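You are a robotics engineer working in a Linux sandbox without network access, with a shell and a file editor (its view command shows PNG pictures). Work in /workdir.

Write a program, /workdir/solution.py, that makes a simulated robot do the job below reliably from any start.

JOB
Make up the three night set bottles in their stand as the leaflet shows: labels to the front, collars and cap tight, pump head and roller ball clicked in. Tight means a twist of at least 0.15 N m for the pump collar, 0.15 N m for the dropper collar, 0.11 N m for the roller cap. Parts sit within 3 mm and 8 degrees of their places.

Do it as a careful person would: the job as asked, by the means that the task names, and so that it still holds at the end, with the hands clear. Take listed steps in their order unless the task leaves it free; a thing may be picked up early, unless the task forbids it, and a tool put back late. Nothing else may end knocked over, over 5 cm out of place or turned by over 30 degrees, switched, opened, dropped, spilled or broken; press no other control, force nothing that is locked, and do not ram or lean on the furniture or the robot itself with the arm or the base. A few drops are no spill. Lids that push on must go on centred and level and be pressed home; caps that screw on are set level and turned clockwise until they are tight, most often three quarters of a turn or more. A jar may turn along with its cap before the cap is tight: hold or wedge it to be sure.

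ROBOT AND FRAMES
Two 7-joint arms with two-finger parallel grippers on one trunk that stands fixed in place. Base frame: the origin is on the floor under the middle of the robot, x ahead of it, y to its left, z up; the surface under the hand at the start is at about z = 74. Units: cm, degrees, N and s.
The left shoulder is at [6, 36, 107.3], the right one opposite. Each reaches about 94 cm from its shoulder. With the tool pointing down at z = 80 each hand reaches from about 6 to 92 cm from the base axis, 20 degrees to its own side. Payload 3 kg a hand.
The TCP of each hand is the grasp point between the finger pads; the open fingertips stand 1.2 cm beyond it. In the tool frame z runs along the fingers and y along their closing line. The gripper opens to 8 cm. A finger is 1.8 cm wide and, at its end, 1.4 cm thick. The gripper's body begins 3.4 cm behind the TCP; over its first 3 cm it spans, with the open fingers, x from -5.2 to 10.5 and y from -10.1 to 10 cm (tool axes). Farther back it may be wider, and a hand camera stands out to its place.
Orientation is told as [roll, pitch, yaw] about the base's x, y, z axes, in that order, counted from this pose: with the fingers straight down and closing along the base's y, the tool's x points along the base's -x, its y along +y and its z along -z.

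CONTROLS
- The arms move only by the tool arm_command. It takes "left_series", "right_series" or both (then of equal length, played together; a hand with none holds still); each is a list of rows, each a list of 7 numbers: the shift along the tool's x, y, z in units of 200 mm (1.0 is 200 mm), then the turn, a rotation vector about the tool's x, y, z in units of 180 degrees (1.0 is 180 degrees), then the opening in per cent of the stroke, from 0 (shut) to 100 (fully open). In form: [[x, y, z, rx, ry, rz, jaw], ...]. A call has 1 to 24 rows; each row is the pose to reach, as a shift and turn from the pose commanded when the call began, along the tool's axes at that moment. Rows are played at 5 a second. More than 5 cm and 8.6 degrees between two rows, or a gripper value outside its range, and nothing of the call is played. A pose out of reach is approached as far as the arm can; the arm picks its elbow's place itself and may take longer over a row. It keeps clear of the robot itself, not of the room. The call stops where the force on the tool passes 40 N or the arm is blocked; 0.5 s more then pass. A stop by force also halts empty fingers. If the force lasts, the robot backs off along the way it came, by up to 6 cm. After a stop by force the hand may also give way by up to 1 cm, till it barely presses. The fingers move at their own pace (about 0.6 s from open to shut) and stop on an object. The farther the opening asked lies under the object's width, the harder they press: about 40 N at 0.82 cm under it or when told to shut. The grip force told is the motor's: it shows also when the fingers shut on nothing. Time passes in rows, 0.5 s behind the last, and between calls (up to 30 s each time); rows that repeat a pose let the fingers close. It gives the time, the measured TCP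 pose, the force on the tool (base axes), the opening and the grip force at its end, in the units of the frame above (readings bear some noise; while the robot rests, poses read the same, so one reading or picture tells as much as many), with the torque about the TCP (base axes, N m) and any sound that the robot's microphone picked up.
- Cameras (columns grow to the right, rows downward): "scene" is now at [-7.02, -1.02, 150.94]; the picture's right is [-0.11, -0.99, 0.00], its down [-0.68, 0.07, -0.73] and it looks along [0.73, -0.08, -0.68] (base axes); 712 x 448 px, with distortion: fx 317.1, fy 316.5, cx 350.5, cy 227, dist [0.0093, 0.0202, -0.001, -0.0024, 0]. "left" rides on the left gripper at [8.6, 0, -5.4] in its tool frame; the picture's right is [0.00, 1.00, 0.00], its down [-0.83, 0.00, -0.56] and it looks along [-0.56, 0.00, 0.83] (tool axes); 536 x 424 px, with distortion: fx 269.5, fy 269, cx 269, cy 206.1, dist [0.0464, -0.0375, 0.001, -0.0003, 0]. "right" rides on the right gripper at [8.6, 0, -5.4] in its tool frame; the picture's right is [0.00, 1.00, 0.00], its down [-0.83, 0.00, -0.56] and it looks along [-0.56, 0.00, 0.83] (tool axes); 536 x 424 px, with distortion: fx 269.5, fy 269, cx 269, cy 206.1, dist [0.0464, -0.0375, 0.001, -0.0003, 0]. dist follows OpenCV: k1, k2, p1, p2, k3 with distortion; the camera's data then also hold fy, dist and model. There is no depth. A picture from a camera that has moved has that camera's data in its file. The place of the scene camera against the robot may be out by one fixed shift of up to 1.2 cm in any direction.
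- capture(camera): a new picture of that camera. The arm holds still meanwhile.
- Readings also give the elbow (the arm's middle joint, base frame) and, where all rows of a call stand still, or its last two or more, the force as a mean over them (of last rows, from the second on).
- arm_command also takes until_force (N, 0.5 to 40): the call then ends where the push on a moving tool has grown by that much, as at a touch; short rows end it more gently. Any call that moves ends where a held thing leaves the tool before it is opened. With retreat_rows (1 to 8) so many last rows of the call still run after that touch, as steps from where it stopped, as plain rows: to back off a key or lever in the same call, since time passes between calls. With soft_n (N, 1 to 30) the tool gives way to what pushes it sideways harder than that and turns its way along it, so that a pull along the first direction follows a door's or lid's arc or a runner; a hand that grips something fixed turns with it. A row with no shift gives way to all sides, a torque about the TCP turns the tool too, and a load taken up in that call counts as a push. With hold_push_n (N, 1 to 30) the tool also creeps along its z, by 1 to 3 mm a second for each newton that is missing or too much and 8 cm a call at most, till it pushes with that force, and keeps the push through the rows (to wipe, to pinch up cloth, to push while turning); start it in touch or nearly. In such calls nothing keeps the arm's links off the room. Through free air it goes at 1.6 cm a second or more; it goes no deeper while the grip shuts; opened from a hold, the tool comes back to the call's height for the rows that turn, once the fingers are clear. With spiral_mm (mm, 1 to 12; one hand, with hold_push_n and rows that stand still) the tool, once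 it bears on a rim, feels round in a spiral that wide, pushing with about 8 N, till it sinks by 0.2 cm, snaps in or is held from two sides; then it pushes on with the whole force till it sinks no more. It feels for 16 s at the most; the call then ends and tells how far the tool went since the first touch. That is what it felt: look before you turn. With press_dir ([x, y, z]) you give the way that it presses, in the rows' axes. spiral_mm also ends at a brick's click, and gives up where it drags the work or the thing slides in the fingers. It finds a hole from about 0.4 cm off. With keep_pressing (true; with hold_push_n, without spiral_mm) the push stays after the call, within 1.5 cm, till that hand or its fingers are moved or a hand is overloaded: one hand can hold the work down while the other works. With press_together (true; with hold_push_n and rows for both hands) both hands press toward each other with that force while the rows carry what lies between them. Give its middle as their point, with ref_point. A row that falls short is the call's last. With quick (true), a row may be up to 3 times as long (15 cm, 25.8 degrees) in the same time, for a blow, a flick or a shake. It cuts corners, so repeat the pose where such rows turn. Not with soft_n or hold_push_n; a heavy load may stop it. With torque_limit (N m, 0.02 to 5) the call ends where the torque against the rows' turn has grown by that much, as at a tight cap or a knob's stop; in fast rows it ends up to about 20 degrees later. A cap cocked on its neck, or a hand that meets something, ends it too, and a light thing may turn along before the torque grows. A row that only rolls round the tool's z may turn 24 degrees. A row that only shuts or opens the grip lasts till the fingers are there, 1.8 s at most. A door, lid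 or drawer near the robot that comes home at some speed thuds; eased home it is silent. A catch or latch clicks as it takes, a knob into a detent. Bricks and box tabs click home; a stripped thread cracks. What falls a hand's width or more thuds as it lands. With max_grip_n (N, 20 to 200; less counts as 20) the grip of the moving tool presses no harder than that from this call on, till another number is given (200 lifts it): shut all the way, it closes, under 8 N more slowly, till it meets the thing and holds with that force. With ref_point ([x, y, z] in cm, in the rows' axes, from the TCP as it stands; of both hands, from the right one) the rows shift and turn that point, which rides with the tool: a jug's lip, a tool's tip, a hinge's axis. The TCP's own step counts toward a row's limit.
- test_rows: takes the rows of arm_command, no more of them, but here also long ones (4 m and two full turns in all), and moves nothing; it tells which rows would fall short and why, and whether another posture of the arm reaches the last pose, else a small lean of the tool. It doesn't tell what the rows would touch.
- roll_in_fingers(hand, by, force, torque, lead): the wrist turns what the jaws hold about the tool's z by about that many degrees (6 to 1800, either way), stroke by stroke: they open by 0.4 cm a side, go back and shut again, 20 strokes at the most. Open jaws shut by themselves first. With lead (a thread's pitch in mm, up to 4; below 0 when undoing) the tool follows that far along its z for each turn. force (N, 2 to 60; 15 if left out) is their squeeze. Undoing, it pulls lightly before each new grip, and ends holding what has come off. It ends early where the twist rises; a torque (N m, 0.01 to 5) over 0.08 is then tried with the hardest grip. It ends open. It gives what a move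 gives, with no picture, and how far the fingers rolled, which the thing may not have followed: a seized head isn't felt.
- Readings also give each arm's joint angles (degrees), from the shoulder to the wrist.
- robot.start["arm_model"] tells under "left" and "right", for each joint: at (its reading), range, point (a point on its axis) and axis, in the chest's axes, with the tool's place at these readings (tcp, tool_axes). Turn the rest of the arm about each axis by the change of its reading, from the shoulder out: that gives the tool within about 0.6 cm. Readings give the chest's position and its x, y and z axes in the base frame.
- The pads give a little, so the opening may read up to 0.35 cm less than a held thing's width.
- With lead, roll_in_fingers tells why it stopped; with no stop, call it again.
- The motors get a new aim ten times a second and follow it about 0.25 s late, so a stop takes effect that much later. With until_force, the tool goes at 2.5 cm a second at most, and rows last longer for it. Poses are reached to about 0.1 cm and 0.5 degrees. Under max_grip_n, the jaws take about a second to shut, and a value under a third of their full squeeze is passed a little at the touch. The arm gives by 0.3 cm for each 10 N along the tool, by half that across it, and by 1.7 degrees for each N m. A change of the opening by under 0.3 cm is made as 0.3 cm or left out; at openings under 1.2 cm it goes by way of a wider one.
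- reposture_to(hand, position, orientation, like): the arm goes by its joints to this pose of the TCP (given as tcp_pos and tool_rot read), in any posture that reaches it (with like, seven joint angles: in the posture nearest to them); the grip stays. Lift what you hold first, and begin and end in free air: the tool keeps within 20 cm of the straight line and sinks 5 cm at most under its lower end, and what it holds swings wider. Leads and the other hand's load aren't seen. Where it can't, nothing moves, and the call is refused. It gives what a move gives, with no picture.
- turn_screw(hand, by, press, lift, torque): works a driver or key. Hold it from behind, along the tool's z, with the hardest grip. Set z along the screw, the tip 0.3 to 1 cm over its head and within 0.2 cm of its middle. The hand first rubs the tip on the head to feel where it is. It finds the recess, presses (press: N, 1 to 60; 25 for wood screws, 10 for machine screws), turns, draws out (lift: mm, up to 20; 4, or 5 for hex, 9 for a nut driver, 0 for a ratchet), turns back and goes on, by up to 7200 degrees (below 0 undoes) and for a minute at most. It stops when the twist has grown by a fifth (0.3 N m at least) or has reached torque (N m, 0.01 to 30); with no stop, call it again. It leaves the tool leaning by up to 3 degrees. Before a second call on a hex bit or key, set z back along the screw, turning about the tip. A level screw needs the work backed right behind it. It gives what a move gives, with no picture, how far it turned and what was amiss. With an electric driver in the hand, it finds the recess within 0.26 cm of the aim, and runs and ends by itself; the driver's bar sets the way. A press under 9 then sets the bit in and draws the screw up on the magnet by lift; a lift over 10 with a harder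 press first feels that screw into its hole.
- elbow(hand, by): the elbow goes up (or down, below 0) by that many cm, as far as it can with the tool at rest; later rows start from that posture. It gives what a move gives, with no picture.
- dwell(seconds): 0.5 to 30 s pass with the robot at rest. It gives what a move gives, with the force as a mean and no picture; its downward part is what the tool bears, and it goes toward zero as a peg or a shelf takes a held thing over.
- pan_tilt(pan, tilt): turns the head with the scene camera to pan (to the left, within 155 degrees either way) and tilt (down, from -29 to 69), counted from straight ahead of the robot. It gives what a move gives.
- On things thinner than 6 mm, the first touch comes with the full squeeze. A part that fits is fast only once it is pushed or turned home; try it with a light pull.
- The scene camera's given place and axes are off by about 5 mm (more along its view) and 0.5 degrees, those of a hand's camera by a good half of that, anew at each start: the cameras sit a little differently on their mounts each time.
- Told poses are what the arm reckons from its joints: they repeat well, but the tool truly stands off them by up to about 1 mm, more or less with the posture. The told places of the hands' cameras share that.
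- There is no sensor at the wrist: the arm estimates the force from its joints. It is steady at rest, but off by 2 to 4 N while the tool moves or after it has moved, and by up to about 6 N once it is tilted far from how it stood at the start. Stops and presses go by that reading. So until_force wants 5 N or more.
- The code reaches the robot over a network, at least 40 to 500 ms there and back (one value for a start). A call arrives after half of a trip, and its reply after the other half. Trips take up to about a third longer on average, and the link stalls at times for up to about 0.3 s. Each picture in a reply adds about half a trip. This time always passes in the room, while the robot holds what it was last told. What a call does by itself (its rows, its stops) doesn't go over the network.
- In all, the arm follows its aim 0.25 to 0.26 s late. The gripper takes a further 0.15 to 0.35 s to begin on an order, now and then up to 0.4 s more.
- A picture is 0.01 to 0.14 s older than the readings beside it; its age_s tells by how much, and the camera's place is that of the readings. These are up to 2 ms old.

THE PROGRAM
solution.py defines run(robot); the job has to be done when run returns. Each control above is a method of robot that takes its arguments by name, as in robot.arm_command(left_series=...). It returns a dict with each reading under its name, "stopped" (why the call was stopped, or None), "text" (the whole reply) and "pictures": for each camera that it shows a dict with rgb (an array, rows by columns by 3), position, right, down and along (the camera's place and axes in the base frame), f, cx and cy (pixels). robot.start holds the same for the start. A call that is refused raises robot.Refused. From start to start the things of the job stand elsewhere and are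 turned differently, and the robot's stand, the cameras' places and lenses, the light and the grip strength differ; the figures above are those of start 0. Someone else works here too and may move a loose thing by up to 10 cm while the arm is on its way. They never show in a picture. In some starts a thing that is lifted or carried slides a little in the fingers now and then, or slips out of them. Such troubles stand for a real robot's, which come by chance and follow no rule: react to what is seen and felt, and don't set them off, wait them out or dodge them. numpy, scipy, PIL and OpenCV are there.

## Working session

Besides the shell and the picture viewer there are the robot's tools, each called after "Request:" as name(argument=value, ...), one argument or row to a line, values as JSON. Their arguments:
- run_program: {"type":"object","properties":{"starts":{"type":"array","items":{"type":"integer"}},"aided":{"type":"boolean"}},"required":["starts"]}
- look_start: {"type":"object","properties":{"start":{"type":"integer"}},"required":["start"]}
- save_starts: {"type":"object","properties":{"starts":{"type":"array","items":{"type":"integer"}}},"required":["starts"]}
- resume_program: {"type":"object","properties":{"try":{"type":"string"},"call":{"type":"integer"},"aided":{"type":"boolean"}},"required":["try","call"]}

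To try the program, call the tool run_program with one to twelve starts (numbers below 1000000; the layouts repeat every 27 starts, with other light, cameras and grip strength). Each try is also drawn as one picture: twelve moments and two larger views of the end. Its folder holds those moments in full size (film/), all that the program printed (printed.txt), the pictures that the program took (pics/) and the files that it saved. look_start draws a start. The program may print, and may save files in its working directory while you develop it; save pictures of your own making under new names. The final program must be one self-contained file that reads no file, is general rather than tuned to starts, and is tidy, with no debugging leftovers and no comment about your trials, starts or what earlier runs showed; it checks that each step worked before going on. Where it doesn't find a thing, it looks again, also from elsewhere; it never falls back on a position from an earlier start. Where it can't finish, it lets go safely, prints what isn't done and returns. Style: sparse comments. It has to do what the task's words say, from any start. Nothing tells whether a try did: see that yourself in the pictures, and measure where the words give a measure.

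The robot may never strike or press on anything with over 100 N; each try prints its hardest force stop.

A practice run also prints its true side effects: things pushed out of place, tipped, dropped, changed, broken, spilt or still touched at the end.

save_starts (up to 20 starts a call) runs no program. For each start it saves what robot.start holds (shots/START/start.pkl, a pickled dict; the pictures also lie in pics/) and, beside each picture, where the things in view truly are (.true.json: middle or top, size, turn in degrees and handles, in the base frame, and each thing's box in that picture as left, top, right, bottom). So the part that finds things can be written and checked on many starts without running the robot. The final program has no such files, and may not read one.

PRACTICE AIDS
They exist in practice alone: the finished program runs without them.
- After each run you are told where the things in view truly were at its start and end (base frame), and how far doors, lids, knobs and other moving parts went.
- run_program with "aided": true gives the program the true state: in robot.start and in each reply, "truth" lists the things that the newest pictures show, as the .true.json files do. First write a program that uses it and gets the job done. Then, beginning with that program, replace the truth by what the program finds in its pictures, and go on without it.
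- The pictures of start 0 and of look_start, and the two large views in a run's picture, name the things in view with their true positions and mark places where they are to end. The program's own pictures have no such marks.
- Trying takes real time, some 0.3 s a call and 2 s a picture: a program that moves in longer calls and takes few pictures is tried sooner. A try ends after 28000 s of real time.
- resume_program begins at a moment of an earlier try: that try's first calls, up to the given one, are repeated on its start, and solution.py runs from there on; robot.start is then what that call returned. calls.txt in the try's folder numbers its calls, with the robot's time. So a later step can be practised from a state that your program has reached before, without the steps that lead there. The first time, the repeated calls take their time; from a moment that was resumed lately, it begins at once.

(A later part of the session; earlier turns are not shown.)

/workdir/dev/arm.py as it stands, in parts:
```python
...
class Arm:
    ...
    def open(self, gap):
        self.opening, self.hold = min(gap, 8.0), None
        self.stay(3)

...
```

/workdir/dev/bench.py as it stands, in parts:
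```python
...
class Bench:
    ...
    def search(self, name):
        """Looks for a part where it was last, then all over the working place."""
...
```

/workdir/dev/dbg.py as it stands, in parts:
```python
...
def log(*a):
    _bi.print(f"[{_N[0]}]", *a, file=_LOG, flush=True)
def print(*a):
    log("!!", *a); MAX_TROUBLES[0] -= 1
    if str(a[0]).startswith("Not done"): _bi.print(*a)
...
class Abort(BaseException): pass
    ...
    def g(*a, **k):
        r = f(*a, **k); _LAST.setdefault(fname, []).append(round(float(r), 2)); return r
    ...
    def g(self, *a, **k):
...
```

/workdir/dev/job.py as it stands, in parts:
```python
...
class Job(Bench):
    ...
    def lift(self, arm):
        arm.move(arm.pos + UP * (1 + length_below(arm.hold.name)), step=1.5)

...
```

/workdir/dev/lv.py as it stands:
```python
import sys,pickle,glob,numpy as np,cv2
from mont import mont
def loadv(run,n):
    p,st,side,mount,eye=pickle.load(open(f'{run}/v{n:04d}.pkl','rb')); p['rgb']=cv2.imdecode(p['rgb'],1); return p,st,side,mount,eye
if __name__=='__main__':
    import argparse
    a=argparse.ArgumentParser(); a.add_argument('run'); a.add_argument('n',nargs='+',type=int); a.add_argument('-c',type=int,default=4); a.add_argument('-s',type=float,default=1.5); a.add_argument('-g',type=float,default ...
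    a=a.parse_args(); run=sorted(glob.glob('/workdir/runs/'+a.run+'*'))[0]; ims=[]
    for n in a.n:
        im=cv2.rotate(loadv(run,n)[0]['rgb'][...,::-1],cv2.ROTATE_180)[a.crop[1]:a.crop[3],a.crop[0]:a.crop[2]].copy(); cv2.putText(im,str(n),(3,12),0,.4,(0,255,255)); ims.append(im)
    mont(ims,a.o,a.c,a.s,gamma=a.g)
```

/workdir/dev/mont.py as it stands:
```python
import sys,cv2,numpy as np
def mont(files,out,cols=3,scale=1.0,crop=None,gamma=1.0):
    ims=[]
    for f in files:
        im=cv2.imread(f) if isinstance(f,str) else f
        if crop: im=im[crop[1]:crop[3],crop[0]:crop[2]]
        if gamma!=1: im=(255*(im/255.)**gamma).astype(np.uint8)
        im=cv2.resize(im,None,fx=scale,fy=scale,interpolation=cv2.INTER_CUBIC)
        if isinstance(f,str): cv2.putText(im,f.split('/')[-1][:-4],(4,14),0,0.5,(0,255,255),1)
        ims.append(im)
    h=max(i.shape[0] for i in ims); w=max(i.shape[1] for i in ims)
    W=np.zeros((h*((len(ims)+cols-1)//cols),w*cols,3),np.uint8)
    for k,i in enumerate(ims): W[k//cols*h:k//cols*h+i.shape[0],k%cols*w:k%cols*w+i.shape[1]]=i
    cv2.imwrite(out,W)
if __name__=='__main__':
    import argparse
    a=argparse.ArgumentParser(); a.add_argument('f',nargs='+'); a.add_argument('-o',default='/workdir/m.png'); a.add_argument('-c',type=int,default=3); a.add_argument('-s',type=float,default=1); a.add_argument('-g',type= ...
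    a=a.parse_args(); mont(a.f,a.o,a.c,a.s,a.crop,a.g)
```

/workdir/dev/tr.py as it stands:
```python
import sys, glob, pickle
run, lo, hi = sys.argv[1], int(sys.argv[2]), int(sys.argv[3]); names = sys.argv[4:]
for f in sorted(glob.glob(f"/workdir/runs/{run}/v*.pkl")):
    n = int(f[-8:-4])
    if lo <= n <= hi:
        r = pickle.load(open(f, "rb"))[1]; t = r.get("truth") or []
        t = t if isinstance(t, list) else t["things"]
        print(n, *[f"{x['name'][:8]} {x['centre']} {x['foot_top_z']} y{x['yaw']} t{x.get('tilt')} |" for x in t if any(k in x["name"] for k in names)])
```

```bash
cd /workdir/dev; cat > t28.py <<'EOF'
import glob,re,numpy as np
np.set_printoptions(linewidth=200,suppress=True,precision=3)
R=[]
for f in sorted(glob.glob('/workdir/runs/069_start*/log.txt')):
    st=int(f.split('start')[1].split('/')[0]); last=None;rest=None;lift=None
    for l in open(f,errors='ignore'):
        w=l.split()
        if len(w)>2 and w[1]=='LIFT': lift=[float(x) for x in w[4:20]]
        if len(w)>2 and w[1]=='DROP': last=[float(x) for x in w[3:]]
        if len(w)>2 and w[1]=='REST':
            r=[float(x) for x in w[4:19]]
            if last and r[0]>80 and rest: R.append([st,r[0]<85.29,*last,lift[0],rest[4],rest[9],lift[5],lift[10],lift[15],(lift[9]-lift[14])%22.5,(r[8]-r[13])%22.5,lift[6]-lift[1]])
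            last=None;rest=r
R=np.array(R,float)
names='st c touch h gap atx aty fx fy tiltX tiltY tiltXabs prevc restct restst liftct liftst liftbt rel relafter dz'.split()
D=dict(zip(names,R.T)); np.save('/tmp/R69.npy',R)
def show(k,bins,m=None):
    m=np.ones(len(R),bool) if m is None else m
    print(k,' '.join(f"[{a:g}:{(m&(D[k]>=a)&(D[k]<b)).sum()} {D['c'][m&(D[k]>=a)&(D[k]<b)].mean():.2f}]" for a,b in zip(bins,bins[1:]) if (m&(D[k]>=a)&(D[k]<b)).any()))
show('touch',[0,1,2]); nt=D['touch']==0; show('prevc',[0,1,2],nt); nt&=D['prevc']==0
for m,t in ((nt,'no touch'),(D['touch']==1,'touch'),(D['prevc']==1,'prev caught')):
    print('---',t)
    for k in ('restct','restst','liftct','liftst'): show(k,[0,1,2,3,4,5,9],m)
    show('gap',[1,1.06,1.08,1.1,1.12,1.14,1.3],m); show('fx',[-.2,-.08,-.05,-.025,0,.025,.05,.08,.2],m); show('fy',[-.2,-.08,-.04,-.015,.015,.04,.08,.2],m); show('tiltX',[-4,-2,-1,-.3,.3,1,2,4],m); show('rel',[0,3,6,9,12,15,18,21,23],m)
show('st',[0,2,3,5,7,9,11,14,16,19,21,24,25],nt)
EOF
python3 t28.py
```

```text
touch [0:943 0.27] [1:236 0.03]
prevc [0:687 0.13] [1:256 0.64]
--- no touch
restct [0:35 0.20] [1:149 0.13] [2:392 0.16] [3:1 0.00] [4:22 0.09] [5:88 0.02]
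restst [0:35 0.20] [1:150 0.13] [2:399 0.16] [3:50 0.06] [4:53 0.02]
liftct [0:55 0.18] [1:218 0.16] [2:353 0.13] [3:48 0.00] [4:12 0.00] [5:1 0.00]
liftst [0:55 0.18] [1:218 0.16] [2:353 0.13] [3:48 0.00] [4:12 0.00] [5:1 0.00]
gap [1:17 0.06] [1.06:92 0.17] [1.08:196 0.19] [1.1:135 0.12] [1.12:189 0.12] [1.14:1 0.00]
fx [-0.2:44 0.02] [-0.08:89 0.10] [-0.05:93 0.13] [-0.025:118 0.23] [0:94 0.22] [0.025:97 0.13] [0.05:95 0.06] [0.08:57 0.05]
fy [-0.2:50 0.02] [-0.08:60 0.10] [-0.04:129 0.16] [-0.015:195 0.21] [0.015:125 0.15] [0.04:63 0.06] [0.08:65 0.02]
tiltX [-4:52 0.04] [-2:70 0.13] [-1:47 0.13] [-0.3:370 0.16] [0.3:38 0.08] [1:51 0.04] [2:59 0.15]
rel [0:172 0.10] [3:28 0.11] [6:18 0.06] [9:23 0.17] [12:64 0.16] [15:140 0.18] [18:157 0.11] [21:85 0.15]
--- touch
restct [0:7 0.00] [1:59 0.02] [2:136 0.03] [4:7 0.14] [5:27 0.04]
restst [0:7 0.00] [1:59 0.02] [2:137 0.03] [3:14 0.07] [4:19 0.05]
liftct [0:57 0.02] [1:105 0.03] [2:60 0.05] [3:11 0.00] [4:3 0.00]
liftst [0:57 0.02] [1:105 0.03] [2:60 0.05] [3:11 0.00] [4:3 0.00]
gap [1:11 0.09] [1.06:40 0.05] [1.08:77 0.01] [1.1:42 0.02] [1.12:51 0.04]
fx [-0.2:15 0.00] [-0.08:27 0.00] [-0.05:34 0.09] [-0.025:34 0.06] [0:30 0.03] [0.025:30 0.00] [0.05:43 0.02] [0.08:23 0.00]
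fy [-0.2:23 0.00] [-0.08:26 0.04] [-0.04:46 0.04] [-0.015:68 0.03] [0.015:35 0.06] [0.04:22 0.00] [0.08:16 0.00]
tiltX [-4:14 0.00] [-2:18 0.00] [-1:13 0.00] [-0.3:138 0.04] [0.3:21 0.00] [1:18 0.06] [2:14 0.07]
rel [0:49 0.00] [3:11 0.09] [6:6 0.00] [9:6 0.17] [12:22 0.05] [15:53 0.04] [18:55 0.00] [21:34 0.06]
--- prev caught
restct [0:256 0.64]
restst [1:256 0.64]
liftct [0:149 0.70] [1:102 0.55] [2:5 0.60]
liftst [0:62 0.27] [1:189 0.76] [2:2 0.00] [3:3 1.00]
gap [1:26 0.23] [1.06:60 0.30] [1.08:29 0.24] [1.1:8 0.12] [1.12:1 0.00]
fx [-0.2:12 0.75] [-0.08:28 0.68] [-0.05:38 0.71] [-0.025:40 0.65] [0:38 0.66] [0.025:35 0.69] [0.05:38 0.61] [0.08:27 0.37]
fy [-0.2:28 0.61] [-0.08:31 0.55] [-0.04:36 0.61] [-0.015:74 0.73] [0.015:38 0.63] [0.04:22 0.59] [0.08:27 0.59]
tiltX [-4:25 0.64] [-2:25 0.84] [-1:15 0.67] [-0.3:134 0.60] [0.3:17 0.59] [1:24 0.58] [2:16 0.69]
rel [0:4 0.00] [12:3 0.33] [15:50 0.24] [18:196 0.76] [21:3 0.33]
st [0:85 0.01] [2:46 0.20] [3:37 0.27] [5:83 0.04] [7:53 0.15] [9:62 0.13] [11:72 0.19] [14:72 0.22] [16:80 0.12] [19:38 0.16] [21:23 0.17] [24:36 0.08]
```

```bash
cd /workdir/runs; for s in 55 59 63 61; do echo start $s; for k in feel_collar let_slip_in; do grep -a "$k" 088_start$s/log.txt | sed 's/.*rel [0-9.]* //; s/ y[-0-9.]*//g; s/fit.*//; s/83\.[0-9] //; s/79.8 //' | sort | uniq -c | sort -rn | head -5 | awk '{printf "%s; ", $0}' | tr -s ' '; echo; done; done; sed -n '/let_slip_in/,$p' 088_start55/log.txt | sed -n 2,30p | cut -c1-170
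```

```text
start 55
 49 85.4 t1 | t1 | t0; 30 85.4 t0 | t0 | t0; 16 85.4 t2 | t2 | t0; 4 85.4 t5 | t3 | t0; 
 56 85.4 t2 | t2 | t0 ; 22 85.4 t1 | t1 | t0 ; 4 85.4 t6 | t4 | t0 ; 3 85.4 t5 | t4 | t0 ; 3 85.4 t5 | t3 | t0 ; 
start 59
 65 85.4 t1 | t1 | t0; 31 85.4 t0 | t0 | t0; 16 85.4 t2 | t2 | t0; 1 85.4 t5 | t3 | t0; 
 72 85.4 t2 | t2 | t0 ; 22 85.4 t1 | t1 | t0 ; 4 85.4 t0 | t0 | t0 ; 3 85.4 t5 | t3 | t0 ; 2 85.4 t5 | t4 | t0 ; 
start 63
 59 85.4 t1 | t1 | t0; 21 85.4 t0 | t0 | t0; 18 85.4 t2 | t2 | t0; 
 54 85.4 t2 | t2 | t0 ; 27 85.4 t1 | t1 | t0 ; 5 85.4 t5 | t4 | t0 ; 4 85.4 t0 | t0 | t0 ; 2 85.4 t5 | t3 | t0 ; 
start 61
 44 85.4 t1 | t1 | t0; 22 85.4 t0 | t0 | t0; 13 85.4 t2 | t2 | t0; 1 85.4 t5 | t3 | t0; 
 53 85.4 t2 | t2 | t0 ; 11 85.4 t1 | t1 | t0 ; 4 85.4 t0 | t0 | t0 ; 3 85.4 t5 | t4 | t0 ; 2 85.4 t4 | t3 | t0 ; 
[245]   443s l arm_3  p[67.5   2.16 89.02] r[0.1, 0.0, -1.1] F[0.3, -4.2, 0.1] Tz-0.23 g1.92/0.2
[246]   444s l arm_2  p[67.35  2.17 88.21] r[0.1, 0.1, -0.9] F[-0.6, -1.4, -0.7] Tz-0.25 g1.92/0.0
[247]   445s l arm_2  p[67.49  2.23 88.25] r[0.1, 0.0, -1.5] F[-1.0, -2.8, -0.5] Tz-0.29 g1.92/0.1
[248]   448s l arm_21 {'until_force': 6} p[67.52  2.23 87.49] r[0.1, 0.0, -1.5] F[-0.4, -1.8, 0.0] Tz-0.11 g1.92/0.3 stopped in row 14 (left hand): the force on the tool 
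[249]   450s l arm_6  p[67.43  2.28 87.51] r[0.1, 0.0, -1.5] F[-0.7, -1.1, 0.0] Tz-0.11 g1.92/0.0
[250]   451s l arm_1  p[67.42  2.27 87.91] r[0.1, 0.0, -1.5] F[-1.2, -2.9, -0.2] Tz-0.18 g1.92/0.1
[251]   capture left
[251] -- feel_collar 1.58 rel 14.5 85.4 y178.0 t1 | 83.1 y-100.0 t1 | 79.8 y-92.0 t0
[252]   capture left
[253]   453s l arm_2  p[67.43  2.17 87.76] r[0.0, 0.0, -1.5] F[-0.7, -3.2, -1.5] Tz-0.09 g1.92/0.1
[254]   455s l arm_4 {'max_grip_n': 20} p[67.44  2.18 87.77] r[0.0, 0.0, -1.5] F[-0.7, -3.3, -1.5] Tz-0.09 g1.08/19.2
[255]   456s l arm_3  p[67.43  2.16 89.13] r[0.0, 0.0, -1.5] F[-0.6, -1.0, -2.5] Tz-0.1 g1.08/19.6
[256]   capture left
[257]   457s l arm_2  p[67.45  2.19 90.86] r[-0.3, 0.1, 6.3] F[-1.0, -1.0, -2.0] Tz-0.18 g1.08/19.9
[258]   459s l arm_3  p[67.46  2.18 90.88] r[-0.3, 0.1, 6.2] F[-1.1, -1.1, -1.8] Tz-0.19 g1.88/0.1
[259]   capture left
[259] -- let_slip_in 3.14 8.0 False  rel 1.0 85.4 y-174.0 t2 | 83.1 y-91.0 t2 | 79.8 y-92.0 t0 fit[0.69]
[260]   460s l arm_2  p[67.46  2.24 89.03] r[0.1, 0.1, -1.1] F[0.3, -2.0, 1.3] Tz0.01 g1.88/0.0
[261]   461s l arm_2  p[67.44  2.13 88.24] r[0.1, 0.2, -1.0] F[-0.1, -3.0, -0.2] Tz0.06 g1.88/0.2
[262]   462s l arm_2  p[67.45  2.22 88.26] r[0.1, 0.2, -1.0] F[-1.3, -4.1, -0.5] Tz-0.01 g1.88/0.0
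[263]   465s l arm_21 {'until_force': 6} p[67.51  2.24 87.48] r[0.1, 0.1, -1.0] F[-2.3, -4.2, 2.4] Tz0.0 g1.88/0.1 stopped in row 11 (left hand): the force on the tool ch
[264]   467s l arm_6  p[67.4   2.23 87.52] r[0.1, 0.1, -1.0] F[-1.5, -4.0, 1.4] Tz-0.05 g1.88/0.0
[265]   468s l arm_1  p[67.4   2.23 87.94] r[0.1, 0.2, -1.0] F[-0.7, -0.5, 0.1] Tz0.07 g1.88/0.0
[266]   capture left
[266] -- feel_collar 1.59 rel 1.0 85.4 y-173.0 t2 | 83.1 y-91.0 t2 | 79.8 y-92.0 t0
[267]   capture left
[268]   470s l arm_2  p[67.48  2.15 87.69] r[0.1, 0.2, -1.0] F[0.3, -1.8, -0.5] Tz-0.01 g1.88/0.1
[269]   471s l arm_2  p[67.39  2.12 87.66] r[0.1, 0.1, -1.0] F[-0.6, -2.0, -0.5] Tz0.01 g1.88/0.0
[270]   472s l arm_2  p[67.42  2.16 87.78] r[0.1, 0.2, -1.0] F[-0.5, -1.2, -0.3] Tz-0.01 g1.88/0.1
```

```bash
cd /workdir/dev; cat > t29.py <<'EOF'
import glob,re,sys,numpy as np
np.set_printoptions(linewidth=200,suppress=True,precision=3)
for f in sorted(glob.glob('/workdir/runs/088_start*/log.txt')):
    R=[];prev=None
    for l in open(f,errors='ignore'):
        m=re.match(r"\[(\d+)\] -- feel_collar (\S+) rel (\S+) \S+ \S+ \S+ \| \S+ y(\S+)",l)
        if m: prev=(float(m[3]),float(m[4]),float(m[2]))
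        m=re.search(r"max_grip_n': 20\} .* r\[\S+ \S+ (\S+)\] .* g(\S+)/(\S+)",l)
        if m and prev: R.append((prev[0],(prev[1]-float(m[1]))%22.5,float(m[2]),float(m[3]),prev[2])); prev=None
    R=np.array(R)
    if len(R)>30:
        print(f.split('/')[-2],len(R),'gap by phase to tool:',' '.join(f"{R[m,2].mean():.3f}±{R[m,2].std():.3f}" for lo in np.arange(0,22.5,2.8125) for m in [(R[:,1]>=lo)&(R[:,1]<lo+2.8125)] if m.any()))
        print('      gauge by rel:',' '.join(f"{np.median(R[m,4]):.3f}" for lo in np.arange(0,22.5,2.8125) for m in [(R[:,0]>=lo)&(R[:,0]<lo+2.8125)] if m.any()))
EOF
python3 t29.py
```

```text
088_start55 99 gap by phase to tool: 1.093±0.010 1.089±0.010 1.092±0.010 1.113±0.009 1.102±0.016 1.098±0.012 1.085±0.011 1.087±0.012
      gauge by rel: 1.570 1.580 1.570 1.585 1.570 1.570 1.570 1.560
088_start56 61 gap by phase to tool: 1.095±0.007 1.085±0.010 1.098±0.004 1.105±0.009 1.100±0.010 1.095±0.021 1.081±0.013 1.094±0.005
      gauge by rel: 1.530 1.540 1.530 1.520 1.530 1.530 1.520 1.510
088_start58 38 gap by phase to tool: 1.096±0.005 1.090±0.012 1.090±0.000 1.110±0.010 1.109±0.010 1.105±0.009 1.092±0.012 1.100±0.000
      gauge by rel: 1.540 1.555 1.550 1.555 1.550 1.540 1.545 1.540
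088_start59 112 gap by phase to tool: 1.089±0.008 1.084±0.016 1.091±0.015 1.103±0.012 1.101±0.010 1.104±0.016 1.070±0.012 1.080±0.007
      gauge by rel: 1.510 1.510 1.505 1.510 1.510 1.510 1.510 1.505
088_start61 78 gap by phase to tool: 1.104±0.009 1.090±0.016 1.110±0.000 1.110±0.000 1.101±0.010 1.106±0.008 1.092±0.010 1.095±0.012
      gauge by rel: 1.550 1.545 1.570 1.550 1.550 1.560 1.560 1.540
088_start63 97 gap by phase to tool: 1.075±0.009 1.080±0.000 1.085±0.016 1.096±0.009 1.092±0.004 1.082±0.012 1.067±0.007 1.071±0.008
      gauge by rel: 1.460 1.455 1.460 1.470 1.460 1.460 1.460 1.440
088_start64 44 gap by phase to tool: 1.084±0.008 1.080±0.000 1.120±0.000 1.110±0.010 1.105±0.015 1.087±0.015 1.070±0.010 1.085±0.009
      gauge by rel: 1.530 1.530 1.540 1.535 1.525 1.530 1.520 1.510
```

```bash
cd /workdir/runs; awk '/== fit_part pump stem/{f=1} f' 088_start54/log.txt | sed '/doesn.t go in/q' | grep -av capture | cut -c1-165 | sed -n '4,62p'
```

```text
[153] -- track_stand True [66.49 -5.75 74.01] e[-0.01  0.05  0.01] eyaw -0.3 tilt 0.0/0 fit[0.64]
[153] -- inspect pump stem lotion  [67.19  0.57 74.76] e[-0.01 -0.03 -0.04] eyaw -0.5 tilt 0.2/0 fit[0.7]
[154]   285s l arm_13  p[77.49 28.9  93.04] r[0.3, -0.1, -45.3] F[-1.2, 0.4, 2.7] Tz-0.04 g3.6/0.0
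[156]   288s l arm_11  p[77.77 30.4  92.89] r[0.0, 0.0, 15.0] F[0.0, 0.5, 2.1] Tz-0.04 g3.6/0.0
[157] -- measure pump stem [76.39 29.97 82.48] e[-0.01 -0.03  0.08] tilt 0.0/0 fit[0.65] like[0.42]
[158]   289s l arm_3  p[76.34 30.   87.68] r[0.1, 0.2, 0.0] F[-0.1, 1.5, 0.1] Tz-0.05 g2.61/0.0
[159] -- still_there pump stem True fit[0.66]
[160]   291s l arm_5 {'until_force': 10} p[76.41 29.91 84.21] r[0.0, 0.2, 0.1] F[0.3, 0.2, -0.9] Tz0.02 g2.61/0.0
[161]   292s l arm_2  p[76.42 29.92 84.03] r[0.0, 0.2, 0.1] F[-0.4, -0.6, -1.3] Tz0.0 g2.61/0.1
[162]   293s l arm_2  p[76.43 30.02 83.94] r[0.0, 0.2, 0.1] F[0.7, -0.3, -0.9] Tz-0.01 g2.61/0.0
[163]   294s l arm_2  p[76.34 30.03 83.98] r[0.0, 0.2, 0.1] F[-0.6, 0.5, -0.6] Tz-0.07 g2.61/0.0
[164]   295s l arm_2  p[76.41 29.9  84.05] r[0.0, 0.2, 0.1] F[-0.4, 1.7, 0.5] Tz-0.12 g2.61/0.0
[165]   296s l arm_2  p[76.38 29.94 83.97] r[0.0, 0.2, 0.1] F[-0.2, 1.1, 1.8] Tz0.02 g2.61/0.0
[166]   298s l arm_4 {'max_grip_n': 30} p[76.39 29.94 83.98] r[0.0, 0.2, 0.1] F[-0.1, 1.1, 2.1] Tz0.02 g1.07/26.8
[167]   300s l arm_8  p[76.38 30.03 92.77] r[0.1, 0.2, 0.1] F[0.4, 1.0, 2.3] Tz-0.04 g1.07/27.1
[167] -- pick pump stem left yaw 0 pitch 0 gap 1.07
[168]   301s l arm_1  p[76.36 29.97 93.75] r[0.0, 0.2, 0.2] F[1.3, -0.3, 0.4] Tz-0.11 g1.07/26.7
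[169]   304s l arm_14  p[67.11  0.67 97.11] r[0.1, -0.1, -6.2] F[0.2, 0.1, 1.0] Tz-0.12 g1.1/27.2
[170] -- check_load pump stem True [67.21  0.66 95.33] e[ 0.11 -0.04  0.13] tilt 3.5/0 fit[0.61]
[170] -- still_there stand True fit[0.63]
[171]   306s l arm_3  p[67.27  0.47 94.85] r[0.0, 3.5, -6.2] F[-1.1, 1.9, 1.0] Tz-0.01 g1.1/27.1
[172]   307s l arm_2  p[67.25  0.61 94.53] r[0.0, 3.5, -6.1] F[-1.5, 0.9, 2.4] Tz-0.03 g1.1/27.6
[173]   308s l arm_2  p[67.24  0.6  94.66] r[0.0, 3.5, -6.2] F[-0.3, 1.6, 1.8] Tz-0.01 g1.1/26.8
[174]   310s l arm_24 {'until_force': 6} p[67.32  0.6  92.28] r[0.1, 3.5, -6.1] F[-0.5, 2.3, 3.5] Tz-0.09 g1.1/27.4 stopped in row 11 (left hand): the force on the t
[175]   311s l arm_1  p[67.2   0.58 92.49] r[0.0, 3.5, -6.2] F[-1.2, 0.8, 1.7] Tz-0.1 g1.1/26.8
[176]   314s l arm_24 {'until_force': 6} p[67.35  0.57 92.21] r[0.1, 3.5, -6.1] F[-0.8, 1.1, 1.9] Tz-0.01 g1.1/26.9 stopped in row 8 (left hand): the force on the to
[177] -- check_load pump stem False [67.33  0.57 90.43] e[ 0.33 -0.13  0.03] tilt 0.1/4 fit[0.49]
[178]   314s l arm_1  p[67.05  0.59 92.74] r[0.0, 3.5, -6.2] F[-0.4, 0.4, 1.2] Tz-0.14 g1.1/27.0
[179]   316s l arm_2  p[67.2   0.59 92.43] r[0.0, 3.5, -6.1] F[0.1, 0.3, 1.8] Tz0.01 g1.1/27.5
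[180]   317s l arm_16 {'until_force': 6} p[67.28  0.6  92.23] r[0.0, 3.5, -6.2] F[-1.4, 0.8, 3.2] Tz-0.04 g1.1/26.9 stopped in row 4 (left hand): the force on the to
[181]   318s l arm_1  p[67.17  0.59 92.45] r[0.0, 3.5, -6.2] F[-0.6, 1.9, 2.9] Tz0.01 g1.1/26.7
[182]   320s l arm_24 {'until_force': 6} p[67.33  0.6  92.24] r[0.0, 3.5, -6.1] F[-0.6, 1.3, 3.9] Tz0.0 g1.1/27.0 stopped in row 7 (left hand): the force on the tool
[183] -- check_load pump stem False [67.31  0.6  90.46] e[ 0.31 -0.1   0.06] tilt 0.1/5 fit[0.47]
[184]   321s l arm_1  p[67.19  0.46 92.77] r[-0.3, 3.4, -6.5] F[-0.5, 1.4, 2.7] Tz-0.05 g1.1/27.1
[185]   322s l arm_2  p[67.2   0.59 92.4 ] r[-0.3, 3.4, -6.6] F[-1.0, 2.3, 2.5] Tz-0.08 g1.1/27.1
[186]   323s l arm_2  p[67.21  0.59 92.44] r[-0.3, 3.5, -6.6] F[-0.5, 1.1, 3.1] Tz-0.09 g1.1/27.0
[187]   324s l arm_2  p[67.26  0.5  92.47] r[0.2, 3.5, -6.0] F[0.0, 0.0, 2.3] Tz-0.14 g1.1/26.7
[188]   324s l arm_2  p[67.26  0.42 92.46] r[0.2, 3.5, -6.0] F[0.0, -1.1, 1.7] Tz-0.12 g1.1/27.2
[189]   326s l arm_16 {'until_force': 6} p[67.29  0.46 92.22] r[0.3, 3.5, -6.0] F[-1.6, 0.4, 0.7] Tz-0.11 g1.1/27.0 stopped in row 4 (left hand): the force on the to
[190]   327s l arm_1  p[67.24  0.45 92.42] r[0.2, 3.4, -6.0] F[-2.4, 0.1, 0.3] Tz-0.13 g1.1/26.8
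[191]   328s l arm_24 {'until_force': 6} p[67.32  0.47 92.24] r[0.2, 3.5, -6.0] F[-0.5, 0.0, 2.2] Tz-0.04 g1.1/27.1 stopped in row 6 (left hand): the force on the to
[192] -- check_load pump stem False [67.3   0.48 90.46] e[ 0.3  -0.22  0.06] tilt 0.2/5 fit[0.34]
[193]   330s l arm_1  p[67.22  0.59 92.66] r[0.2, 3.4, -6.5] F[-0.1, 0.7, 0.7] Tz0.03 g1.1/27.1
[194]   331s l arm_2  p[67.33  0.6  92.56] r[0.2, 3.4, -6.5] F[-0.2, 1.3, 2.7] Tz0.07 g1.1/26.5
[195]   332s l arm_2  p[67.22  0.6  92.5 ] r[0.2, 3.4, -6.5] F[0.9, 1.1, 2.8] Tz-0.03 g1.1/26.6
[196]   332s l arm_2  p[67.28  0.69 92.51] r[0.2, 3.4, -6.5] F[0.5, 0.5, 2.3] Tz0.01 g1.1/27.0
[197]   334s l arm_2  p[67.28  0.57 92.46] r[0.2, 3.4, -6.5] F[0.3, 0.7, 2.1] Tz-0.02 g1.1/26.9
[198]   335s l arm_16 {'until_force': 6} p[67.39  0.55 92.16] r[0.2, 3.4, -6.5] F[-0.8, 0.8, 2.3] Tz-0.01 g1.1/27.0 stopped in row 4 (left hand): the force on the to
[199]   336s l arm_1  p[67.27  0.57 92.29] r[0.2, 3.4, -6.5] F[-0.9, 0.6, 0.8] Tz-0.05 g1.1/27.3
[200]   338s l arm_24 {'until_force': 6} p[67.32  0.56 92.16] r[0.2, 3.2, -6.5] F[-1.2, 1.0, 1.8] Tz-0.05 g1.1/26.8 stopped in row 7 (left hand): the force on the to
[201] -- check_load pump stem False [67.31  0.57 90.38] e[ 0.31 -0.23  0.08] tilt 0.3/5 fit[0.38]
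[202]   339s l arm_1  p[67.11  0.61 92.58] r[-0.3, 3.2, -6.1] F[-1.6, 1.1, 0.4] Tz0.01 g1.1/26.9
[203]   340s l arm_2  p[67.11  0.62 92.53] r[-0.3, 3.2, -6.0] F[-0.6, 1.0, 1.0] Tz-0.03 g1.1/27.3
[204]   341s l arm_2  p[67.03  0.58 92.39] r[-0.3, 3.2, -6.1] F[-0.4, 1.3, 1.0] Tz-0.01 g1.1/26.8
[205]   342s l arm_2  p[67.13  0.57 92.45] r[-0.3, 3.2, -6.0] F[-0.8, 0.4, -0.7] Tz-0.02 g1.1/27.7
[206]   343s l arm_2  p[67.13  0.57 92.37] r[-0.3, 3.2, -6.0] F[-0.9, 0.0, 0.7] Tz-0.02 g1.1/26.6
[207]   344s l arm_2  p[67.   0.6 92.4] r[-0.3, 3.2, -6.0] F[-1.1, 1.0, 1.2] Tz0.0 g1.1/26.6
[208]   344s l arm_2  p[67.17  0.67 92.46] r[-0.3, 3.2, -6.0] F[-0.4, 1.0, 0.8] Tz-0.02 g1.1/26.9
[209]   346s l arm_2  p[67.04  0.58 92.35] r[-0.3, 3.2, -6.1] F[-0.3, 2.1, 1.6] Tz-0.04 g1.1/27.6
```

```bash
cd /workdir/dev; python3 tr.py 088_start54 150 310 "pump stem" "lotion" | cut -c1-150
```

```text
151 lotion b [67.2, 0.6, 79.8] [74.8, 84.8] y-96.0 t0 | pump ste [76.4, 30.0, 79.8] [74.6, 85.0] y-86.0 t0 |
153 lotion b [67.2, 0.6, 79.8] [74.8, 84.8] y-96.0 t0 | pump ste [76.4, 30.0, 79.8] [74.6, 85.0] y-86.0 t0 |
155 lotion b [67.2, 0.6, 79.8] [74.8, 84.8] y-96.0 t0 | pump ste [76.4, 30.0, 79.8] [74.6, 85.0] y-86.0 t0 |
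157 lotion b [67.2, 0.6, 79.8] [74.8, 84.8] y-96.0 t0 | pump ste [76.4, 30.0, 79.8] [74.6, 85.0] y-86.0 t0 |
159 lotion b [67.2, 0.6, 79.8] [74.8, 84.8] y-96.0 t0 | pump ste [76.4, 30.0, 79.8] [74.6, 85.0] y-86.0 t0 |
170 lotion b [67.2, 0.6, 79.8] [74.8, 84.8] y-96.0 t0 | pump ste [67.1, 0.7, 92.6] [87.4, 97.8] y-85.0 t0 |
177 lotion b [67.2, 0.6, 79.8] [74.8, 84.8] y-96.0 t0 | pump ste [67.0, 0.7, 87.8] [82.5, 93.1] y-85.0 t4 |
183 lotion b [67.1, 0.6, 79.8] [74.8, 84.8] y-96.0 t1 | pump ste [67.0, 0.7, 87.8] [82.5, 93.1] y-85.0 t5 |
192 lotion b [67.1, 0.6, 79.8] [74.8, 84.8] y-96.0 t1 | pump ste [67.0, 0.7, 87.8] [82.5, 93.1] y-85.0 t5 |
201 lotion b [67.1, 0.6, 79.8] [74.8, 84.8] y-96.0 t1 | pump ste [67.0, 0.8, 87.7] [82.4, 93.0] y-86.0 t5 |
213 lotion b [67.0, 0.6, 79.9] [74.8, 84.9] y-96.0 t2 | pump ste [66.8, 0.8, 87.8] [82.5, 93.1] y-85.0 t5 |
220 lotion b [67.2, 0.6, 79.8] [74.8, 84.8] y-96.0 t0 | pump ste [67.1, 0.7, 87.8] [82.5, 93.1] y-85.0 t5 |
226 lotion b [67.0, 0.6, 79.9] [74.8, 84.9] y-96.0 t2 | pump ste [66.9, 0.8, 87.7] [82.4, 93.0] y-86.0 t5 |
234 lotion b [67.1, 0.6, 79.8] [74.8, 84.9] y-96.0 t1 | pump ste [66.9, 0.7, 87.8] [82.5, 93.1] y-85.0 t4 |
240 lotion b [67.1, 0.6, 79.8] [74.8, 84.8] y-96.0 t0 | pump ste [67.1, 0.8, 87.7] [82.3, 93.0] y-85.0 t5 |
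248 lotion b [67.0, 0.6, 79.9] [74.8, 84.9] y-96.0 t2 | pump ste [66.9, 0.8, 87.8] [82.4, 93.1] y-85.0 t5 |
255 lotion b [67.2, 0.6, 79.8] [74.8, 84.8] y-96.0 t0 | pump ste [67.0, 0.7, 87.8] [82.5, 93.1] y-85.0 t5 |
264 lotion b [67.0, 0.6, 79.9] [74.8, 84.9] y-96.0 t2 | pump ste [66.9, 0.9, 87.7] [82.3, 93.0] y-85.0 t6 |
273 lotion b [67.0, 0.6, 79.9] [74.8, 84.9] y-96.0 t2 | pump ste [66.8, 0.7, 87.8] [82.4, 93.1] y-85.0 t6 |
280 lotion b [67.1, 0.6, 79.8] [74.8, 84.9] y-96.0 t1 | pump ste [67.1, 0.8, 87.7] [82.3, 93.0] y-86.0 t6 |
283 lotion b [67.2, 0.6, 79.8] [74.8, 84.8] y-96.0 t0 | pump ste [76.0, 30.0, 90.6] [85.3, 96.0] y-79.0 t6 |
289 lotion b [67.2, 0.6, 79.8] [74.8, 84.8] y-96.0 t0 | pump ste [75.9, 30.1, 87.6] [82.2, 92.9] y-79.0 t8 |
300 lotion b [67.2, 0.6, 79.8] [74.8, 84.8] y-96.0 t0 | pump ste [71.2, 30.3, 75.2] [73.2, 77.2] y-92.0 t83 |
302 lotion b [67.2, 0.6, 79.8] [74.8, 84.8] y-96.0 t0 | pump ste [71.2, 30.3, 75.2] [73.2, 77.2] y-92.0 t83 |
304 lotion b [67.2, 0.6, 79.8] [74.8, 84.8] y-96.0 t0 | pump ste [71.2, 30.3, 75.2] [73.2, 77.2] y-92.0 t83 |
306 lotion b [67.2, 0.6, 79.8] [74.8, 84.8] y-96.0 t0 | pump ste [71.2, 30.3, 75.2] [73.2, 77.2] y-92.0 t83 |
308 lotion b [67.2, 0.6, 79.8] [74.8, 84.8] y-96.0 t0 | pump ste [71.2, 30.3, 75.2] [73.2, 77.2] y-92.0 t83 |
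310 lotion b [67.2, 0.6, 79.8] [74.8, 84.8] y-96.0 t0 | pump ste [71.2, 30.3, 75.2] [73.2, 77.2] y-92.0 t83 |
```

```bash
cd /workdir/runs; awk '/== fit_part pump collar/{f=1} f' 088_start65/log.txt | sed '/grip missed/q' | grep -av capture | cut -c1-150 | awk 'NR<=34 || /--|==|!!/' ; cd ../dev;  python3 tr.py 088_start65 190 262 "pump stem" "pump collar" | cut -c1-150
```

```text
[226] == fit_part pump collar
[227]   405s l arm_12  p[71.32  9.19 92.87] r[0.1, -0.3, -53.9] F[0.8, 1.3, -0.4] Tz-0.03 g2.11/0.0
[229]   408s l arm_12  p[71.84 10.46 92.9 ] r[0.1, 0.0, 9.8] F[-1.4, 0.9, 0.2] Tz-0.04 g2.11/0.1
[230] -- track_stand True [70.87  3.89 74.  ] e[-0.03 -0.01  0.  ] eyaw -0.4 tilt 0.0/0 fit[0.68]
[230] -- inspect pump collar lotion  [70.39 10.25 74.71] e[-0.11  0.05 -0.09] eyaw 0.9 tilt 0.6/0 | pump st [70.68 10.2  85.77] e[ 0.08 -0.    0.07] t
[231]   412s l arm_12  p[75.02 35.94 84.73] r[-0.1, 0.1, -45.0] F[0.5, 2.0, -0.2] Tz-0.06 g2.11/0.2
[233]   415s l arm_11  p[75.38 37.33 84.7 ] r[0.0, -0.1, 15.1] F[2.3, 0.5, -1.4] Tz-0.07 g2.11/0.1
[234] -- measure pump collar [74.04 36.97 74.35] e[ 0.04 -0.03 -0.05] tilt 0.0/0 fit[0.76] like[0.59]
[235]   416s l arm_3  p[73.98 36.94 78.76] r[0.1, 0.1, 0.0] F[0.3, 0.2, -1.5] Tz-0.17 g4.6/0.0
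[236] -- still_there pump collar True fit[0.69]
[237]   418s l arm_4 {'until_force': 10} p[74.06 37.   75.96] r[0.1, 0.1, 0.1] F[-0.1, 2.3, 0.6] Tz0.01 g4.6/0.1
[238]   419s l arm_2  p[74.05 37.   75.76] r[0.1, 0.1, 0.1] F[-1.7, 1.8, 0.5] Tz-0.01 g4.6/0.0
[239]   421s l arm_4 {'max_grip_n': 30} p[74.05 37.   75.77] r[0.1, -0.4, 0.1] F[-1.9, 2.3, 0.8] Tz-0.03 g3.16/26.1
[240]   422s l arm_1  p[74.01 37.01 76.75] r[0.1, -0.3, 0.1] F[0.2, 1.0, -0.9] Tz-0.03 g3.16/26.5
[240] -- pick pump collar left yaw 0 pitch -0 gap 3.16
[241]   424s l arm_7  p[74.06 37.02 92.8 ] r[0.1, -0.3, 0.1] F[0.5, 0.5, -2.3] Tz-0.15 g3.16/26.5
[242]   427s l arm_9  p[70.59 10.24 92.73] r[-0.1, -0.1, 3.2] F[-0.1, 1.1, -0.9] Tz-0.06 g3.16/26.8
[243]   428s l arm_2  p[70.7  10.21 90.18] r[-0.1, -0.6, 3.7] F[-0.4, 2.8, 0.1] Tz-0.01 g3.16/27.0
[244] -- check_load pump collar False [70.69 10.21 88.76] e[-0.01  0.01 -0.04] tilt 0.3/0 fit[0.47]
[244] -- still_there stand True fit[0.56]
[245]   429s l arm_4  p[70.65 10.19 87.66] r[0.4, -0.6, 4.2] F[1.3, 3.2, -0.2] Tz0.03 g3.16/26.6
[246]   430s l arm_2  p[70.64 10.17 87.37] r[0.1, -0.1, 3.3] F[-0.1, 1.3, 1.4] Tz0.04 g3.16/26.9
[247]   431s l arm_2  p[70.62 10.2  87.41] r[0.1, -0.1, 3.4] F[0.8, 1.4, 1.9] Tz0.04 g3.16/26.6
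[248]   432s l arm_2  p[70.68 10.22 87.37] r[0.1, -0.1, 3.4] F[0.2, 1.3, -0.2] Tz-0.04 g3.16/27.1
[249]   436s l arm_20 {'until_force': 6} p[70.74 10.24 86.05] r[0.1, -0.1, 3.4] F[-1.2, 0.5, 0.7] Tz-0.06 g3.16/26.9 stopped in row 18 (left hand): th
[249] -- lower pump collar left 0.11 [0.07 0.03 0.11]
[250]   438s l arm_3  p[70.75 10.24 86.05] r[0.1, -0.1, 3.4] F[-1.0, 0.7, 0.4] Tz-0.07 g4.13/0.1
[251]   439s l arm_3  p[70.67 10.23 89.04] r[0.1, -0.1, 3.4] F[0.5, 1.6, -2.1] Tz-0.14 g4.13/0.0
[251] == start_thread
[252]   441s l arm_10  p[71.34  9.17 92.93] r[0.0, 0.2, -53.9] F[0.2, 0.7, -0.6] Tz-0.05 g4.13/0.0
[254]   444s l arm_12  p[71.87 10.53 92.9 ] r[-0.1, 0.0, 9.8] F[1.4, 0.8, -1.5] Tz0.04 g4.13/0.0
[255] -- track_stand True [70.87  3.88 74.01] e[-0.03 -0.02  0.01] eyaw -0.4 tilt 0.0/0 fit[0.71]
[255] -- inspect pump collar lotion  [70.39 10.25 74.71] e[-0.11  0.05 -0.09] eyaw -0.2 tilt 0.9/0 | pump st [70.51 10.22 85.73] e[-0.09  0.02  0.03] 
[256]   447s l arm_10  p[70.49 10.19 89.97] r[-0.3, 0.1, 63.5] F[-0.1, 0.8, 1.7] Tz-0.07 g4.13/0.1
[260] -- FAILED stroke pump collar {}
[260] !! the grip missed the pump collar
196 pump ste [81.5, 41.0, 79.8] [74.6, 85.0] y-90.0 t0 | pump col [74.0, 37.0, 75.3] [74.4, 76.2] y-90.0 t0 |
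198 pump ste [81.5, 41.0, 79.8] [74.6, 85.0] y-90.0 t0 | pump col [74.0, 37.0, 75.3] [74.4, 76.2] y-90.0 t0 |
200 pump ste [81.5, 41.0, 79.8] [74.6, 85.0] y-90.0 t0 | pump col [74.0, 37.0, 75.3] [74.4, 76.2] y-90.0 t0 |
202 pump ste [81.5, 41.0, 79.8] [74.6, 85.0] y-90.0 t0 | pump col [74.0, 37.0, 75.3] [74.4, 76.2] y-90.0 t0 |
204 pump ste [81.5, 41.0, 79.8] [74.6, 85.0] y-90.0 t0 | pump col [74.0, 37.0, 75.3] [74.4, 76.2] y-90.0 t0 |
206 pump ste [81.5, 41.0, 79.8] [74.6, 85.0] y-90.0 t0 | pump col [74.0, 37.0, 75.3] [74.4, 76.2] y-90.0 t0 |
208 pump ste [81.5, 41.0, 79.8] [74.6, 85.0] y-90.0 t0 | pump col [74.0, 37.0, 75.3] [74.4, 76.2] y-90.0 t0 |
215 pump ste [70.5, 10.2, 92.8] [87.6, 98.0] y-87.0 t0 | pump col [74.0, 37.0, 75.3] [74.4, 76.2] y-90.0 t0 |
224 pump ste [70.6, 10.2, 83.1] [77.9, 88.4] y-87.0 t2 | pump col [74.0, 37.0, 75.3] [74.4, 76.2] y-90.0 t0 |
226 pump ste [70.6, 10.2, 83.1] [77.9, 88.4] y-87.0 t2 | pump col [74.0, 37.0, 75.3] [74.4, 76.2] y-90.0 t0 |
228 pump ste [70.6, 10.2, 83.1] [77.9, 88.4] y-87.0 t2 | pump col [74.0, 37.0, 75.3] [74.4, 76.2] y-90.0 t0 |
230 pump ste [70.6, 10.2, 83.1] [77.9, 88.4] y-87.0 t2 | pump col [74.0, 37.0, 75.3] [74.4, 76.2] y-90.0 t0 |
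232 pump ste [70.6, 10.2, 83.1] [77.9, 88.4] y-87.0 t2 | pump col [74.0, 37.0, 75.3] [74.4, 76.2] y-90.0 t0 |
234 pump ste [70.6, 10.2, 83.1] [77.9, 88.4] y-87.0 t2 | pump col [74.0, 37.0, 75.3] [74.4, 76.2] y-90.0 t0 |
236 pump ste [70.6, 10.2, 83.1] [77.9, 88.4] y-87.0 t2 | pump col [74.0, 37.0, 75.3] [74.4, 76.2] y-90.0 t0 |
244 pump ste [70.6, 10.2, 83.1] [77.9, 88.4] y-87.0 t2 | pump col [70.7, 10.2, 89.7] [88.8, 90.6] y-86.0 t0 |
253 pump ste [70.6, 10.2, 83.1] [77.9, 88.4] y-113.0 t2 | pump col [70.4, 10.2, 86.5] [85.0, 88.0] y-161.0 t19 |
255 pump ste [70.6, 10.2, 83.1] [77.9, 88.4] y-113.0 t2 | pump col [70.4, 10.2, 86.5] [85.0, 88.0] y-161.0 t19 |
```

```bash
cd /workdir/dev; sed -n '/\[249\] --/,/\[262\]/p' ../runs/088_start65/log.txt | cut -c1-330 | grep -a "inspect\|\[25[6-9]\]\|\[260\]"; python3 lv.py 088_start65 244 253 255 -c 3 -s 1.6; grep -ah "lower pump collar" ../runs/088*/log.txt ../runs/069*/log.txt | cut -c1-70 | sed 's/.*left//' | tr '\n' ';'
```

```text
[255] -- inspect pump collar lotion  [70.39 10.25 74.71] e[-0.11  0.05 -0.09] eyaw -0.2 tilt 0.9/0 | pump st [70.51 10.22 85.73] e[-0.09  0.02  0.03] tilt 0.6/2 | pump co [70.62 10.27 84.62] e[ 0.22  0.07 -0.98] tilt 0.2/19 fit[0.8, 0.58, 0.36]
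[256]   447s l arm_10  p[70.49 10.19 89.97] r[-0.3, 0.1, 63.5] F[-0.1, 0.8, 1.7] Tz-0.07 g4.13/0.1
[257]   450s l arm_6 {'until_force': 10} p[70.5  10.21 85.79] r[0.0, -0.3, 63.4] F[-0.5, -1.3, 0.6] Tz0.05 g4.13/0.0
[258]   450s l arm_2  p[70.58 10.21 85.43] r[0.1, -0.3, 63.4] F[-1.0, 1.3, 1.9] Tz0.16 g4.13/0.0
[259]   452s l arm_2  p[70.53 10.21 85.47] r[0.0, -0.3, 63.4] F[-0.9, -0.3, -0.4] Tz-0.03 g4.13/0.0
[260]   453s l arm_4 {'max_grip_n': 40} p[70.53 10.23 85.46] r[0.1, -0.3, 63.4] F[-1.2, -0.4, -0.5] Tz-0.04 g2.34/38.9
[260] -- FAILED stroke pump collar {}
[260] !! the grip missed the pump collar
[260] == let_go
 0.15 [-0.03  0.02  0.15]; 0.17 [-0.02  0.01  0.17]; -0.05 [ 0.06  0.21 -0.05]; -0.13 [-0.02  0.01 -0.13]; 0.14 [ 0.08 -0.02  0.14]; 0.07 [ 0.02 -0.03  0.07]; 0.08 [-0.04  0.01  0.08]; 0.21 [-0.02 -0.    0.21]; 0.17 [-0.01  0.07  0.17]; 0.12 [0.01 0.   0.12]; 0.11 [0.07 0.03 0.11]; 0.13 [ 0.09 -0.03  0.13]; 0.17 [-0.01 -0.04  0.17]; 0.18 [-0.07  0.01  0.18]; 0.15 [ 0.05 -0.03  0.15]; 0.06 [0.03 0.01 0.06]; 0.10 [-0.04  0.02  0.1 ]; -0.04 [ 0.04 -0.   -0.04]; -0.14 [-0.02  0.02 -0.14]; 0.15 [0.08 0.07 0.15]; 0.11 [ 0.   -0.02  0.11]; 0.17 [-0.   -0.02  0.17]; 0.17 [ 0.03 -0.02  0.17];
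```

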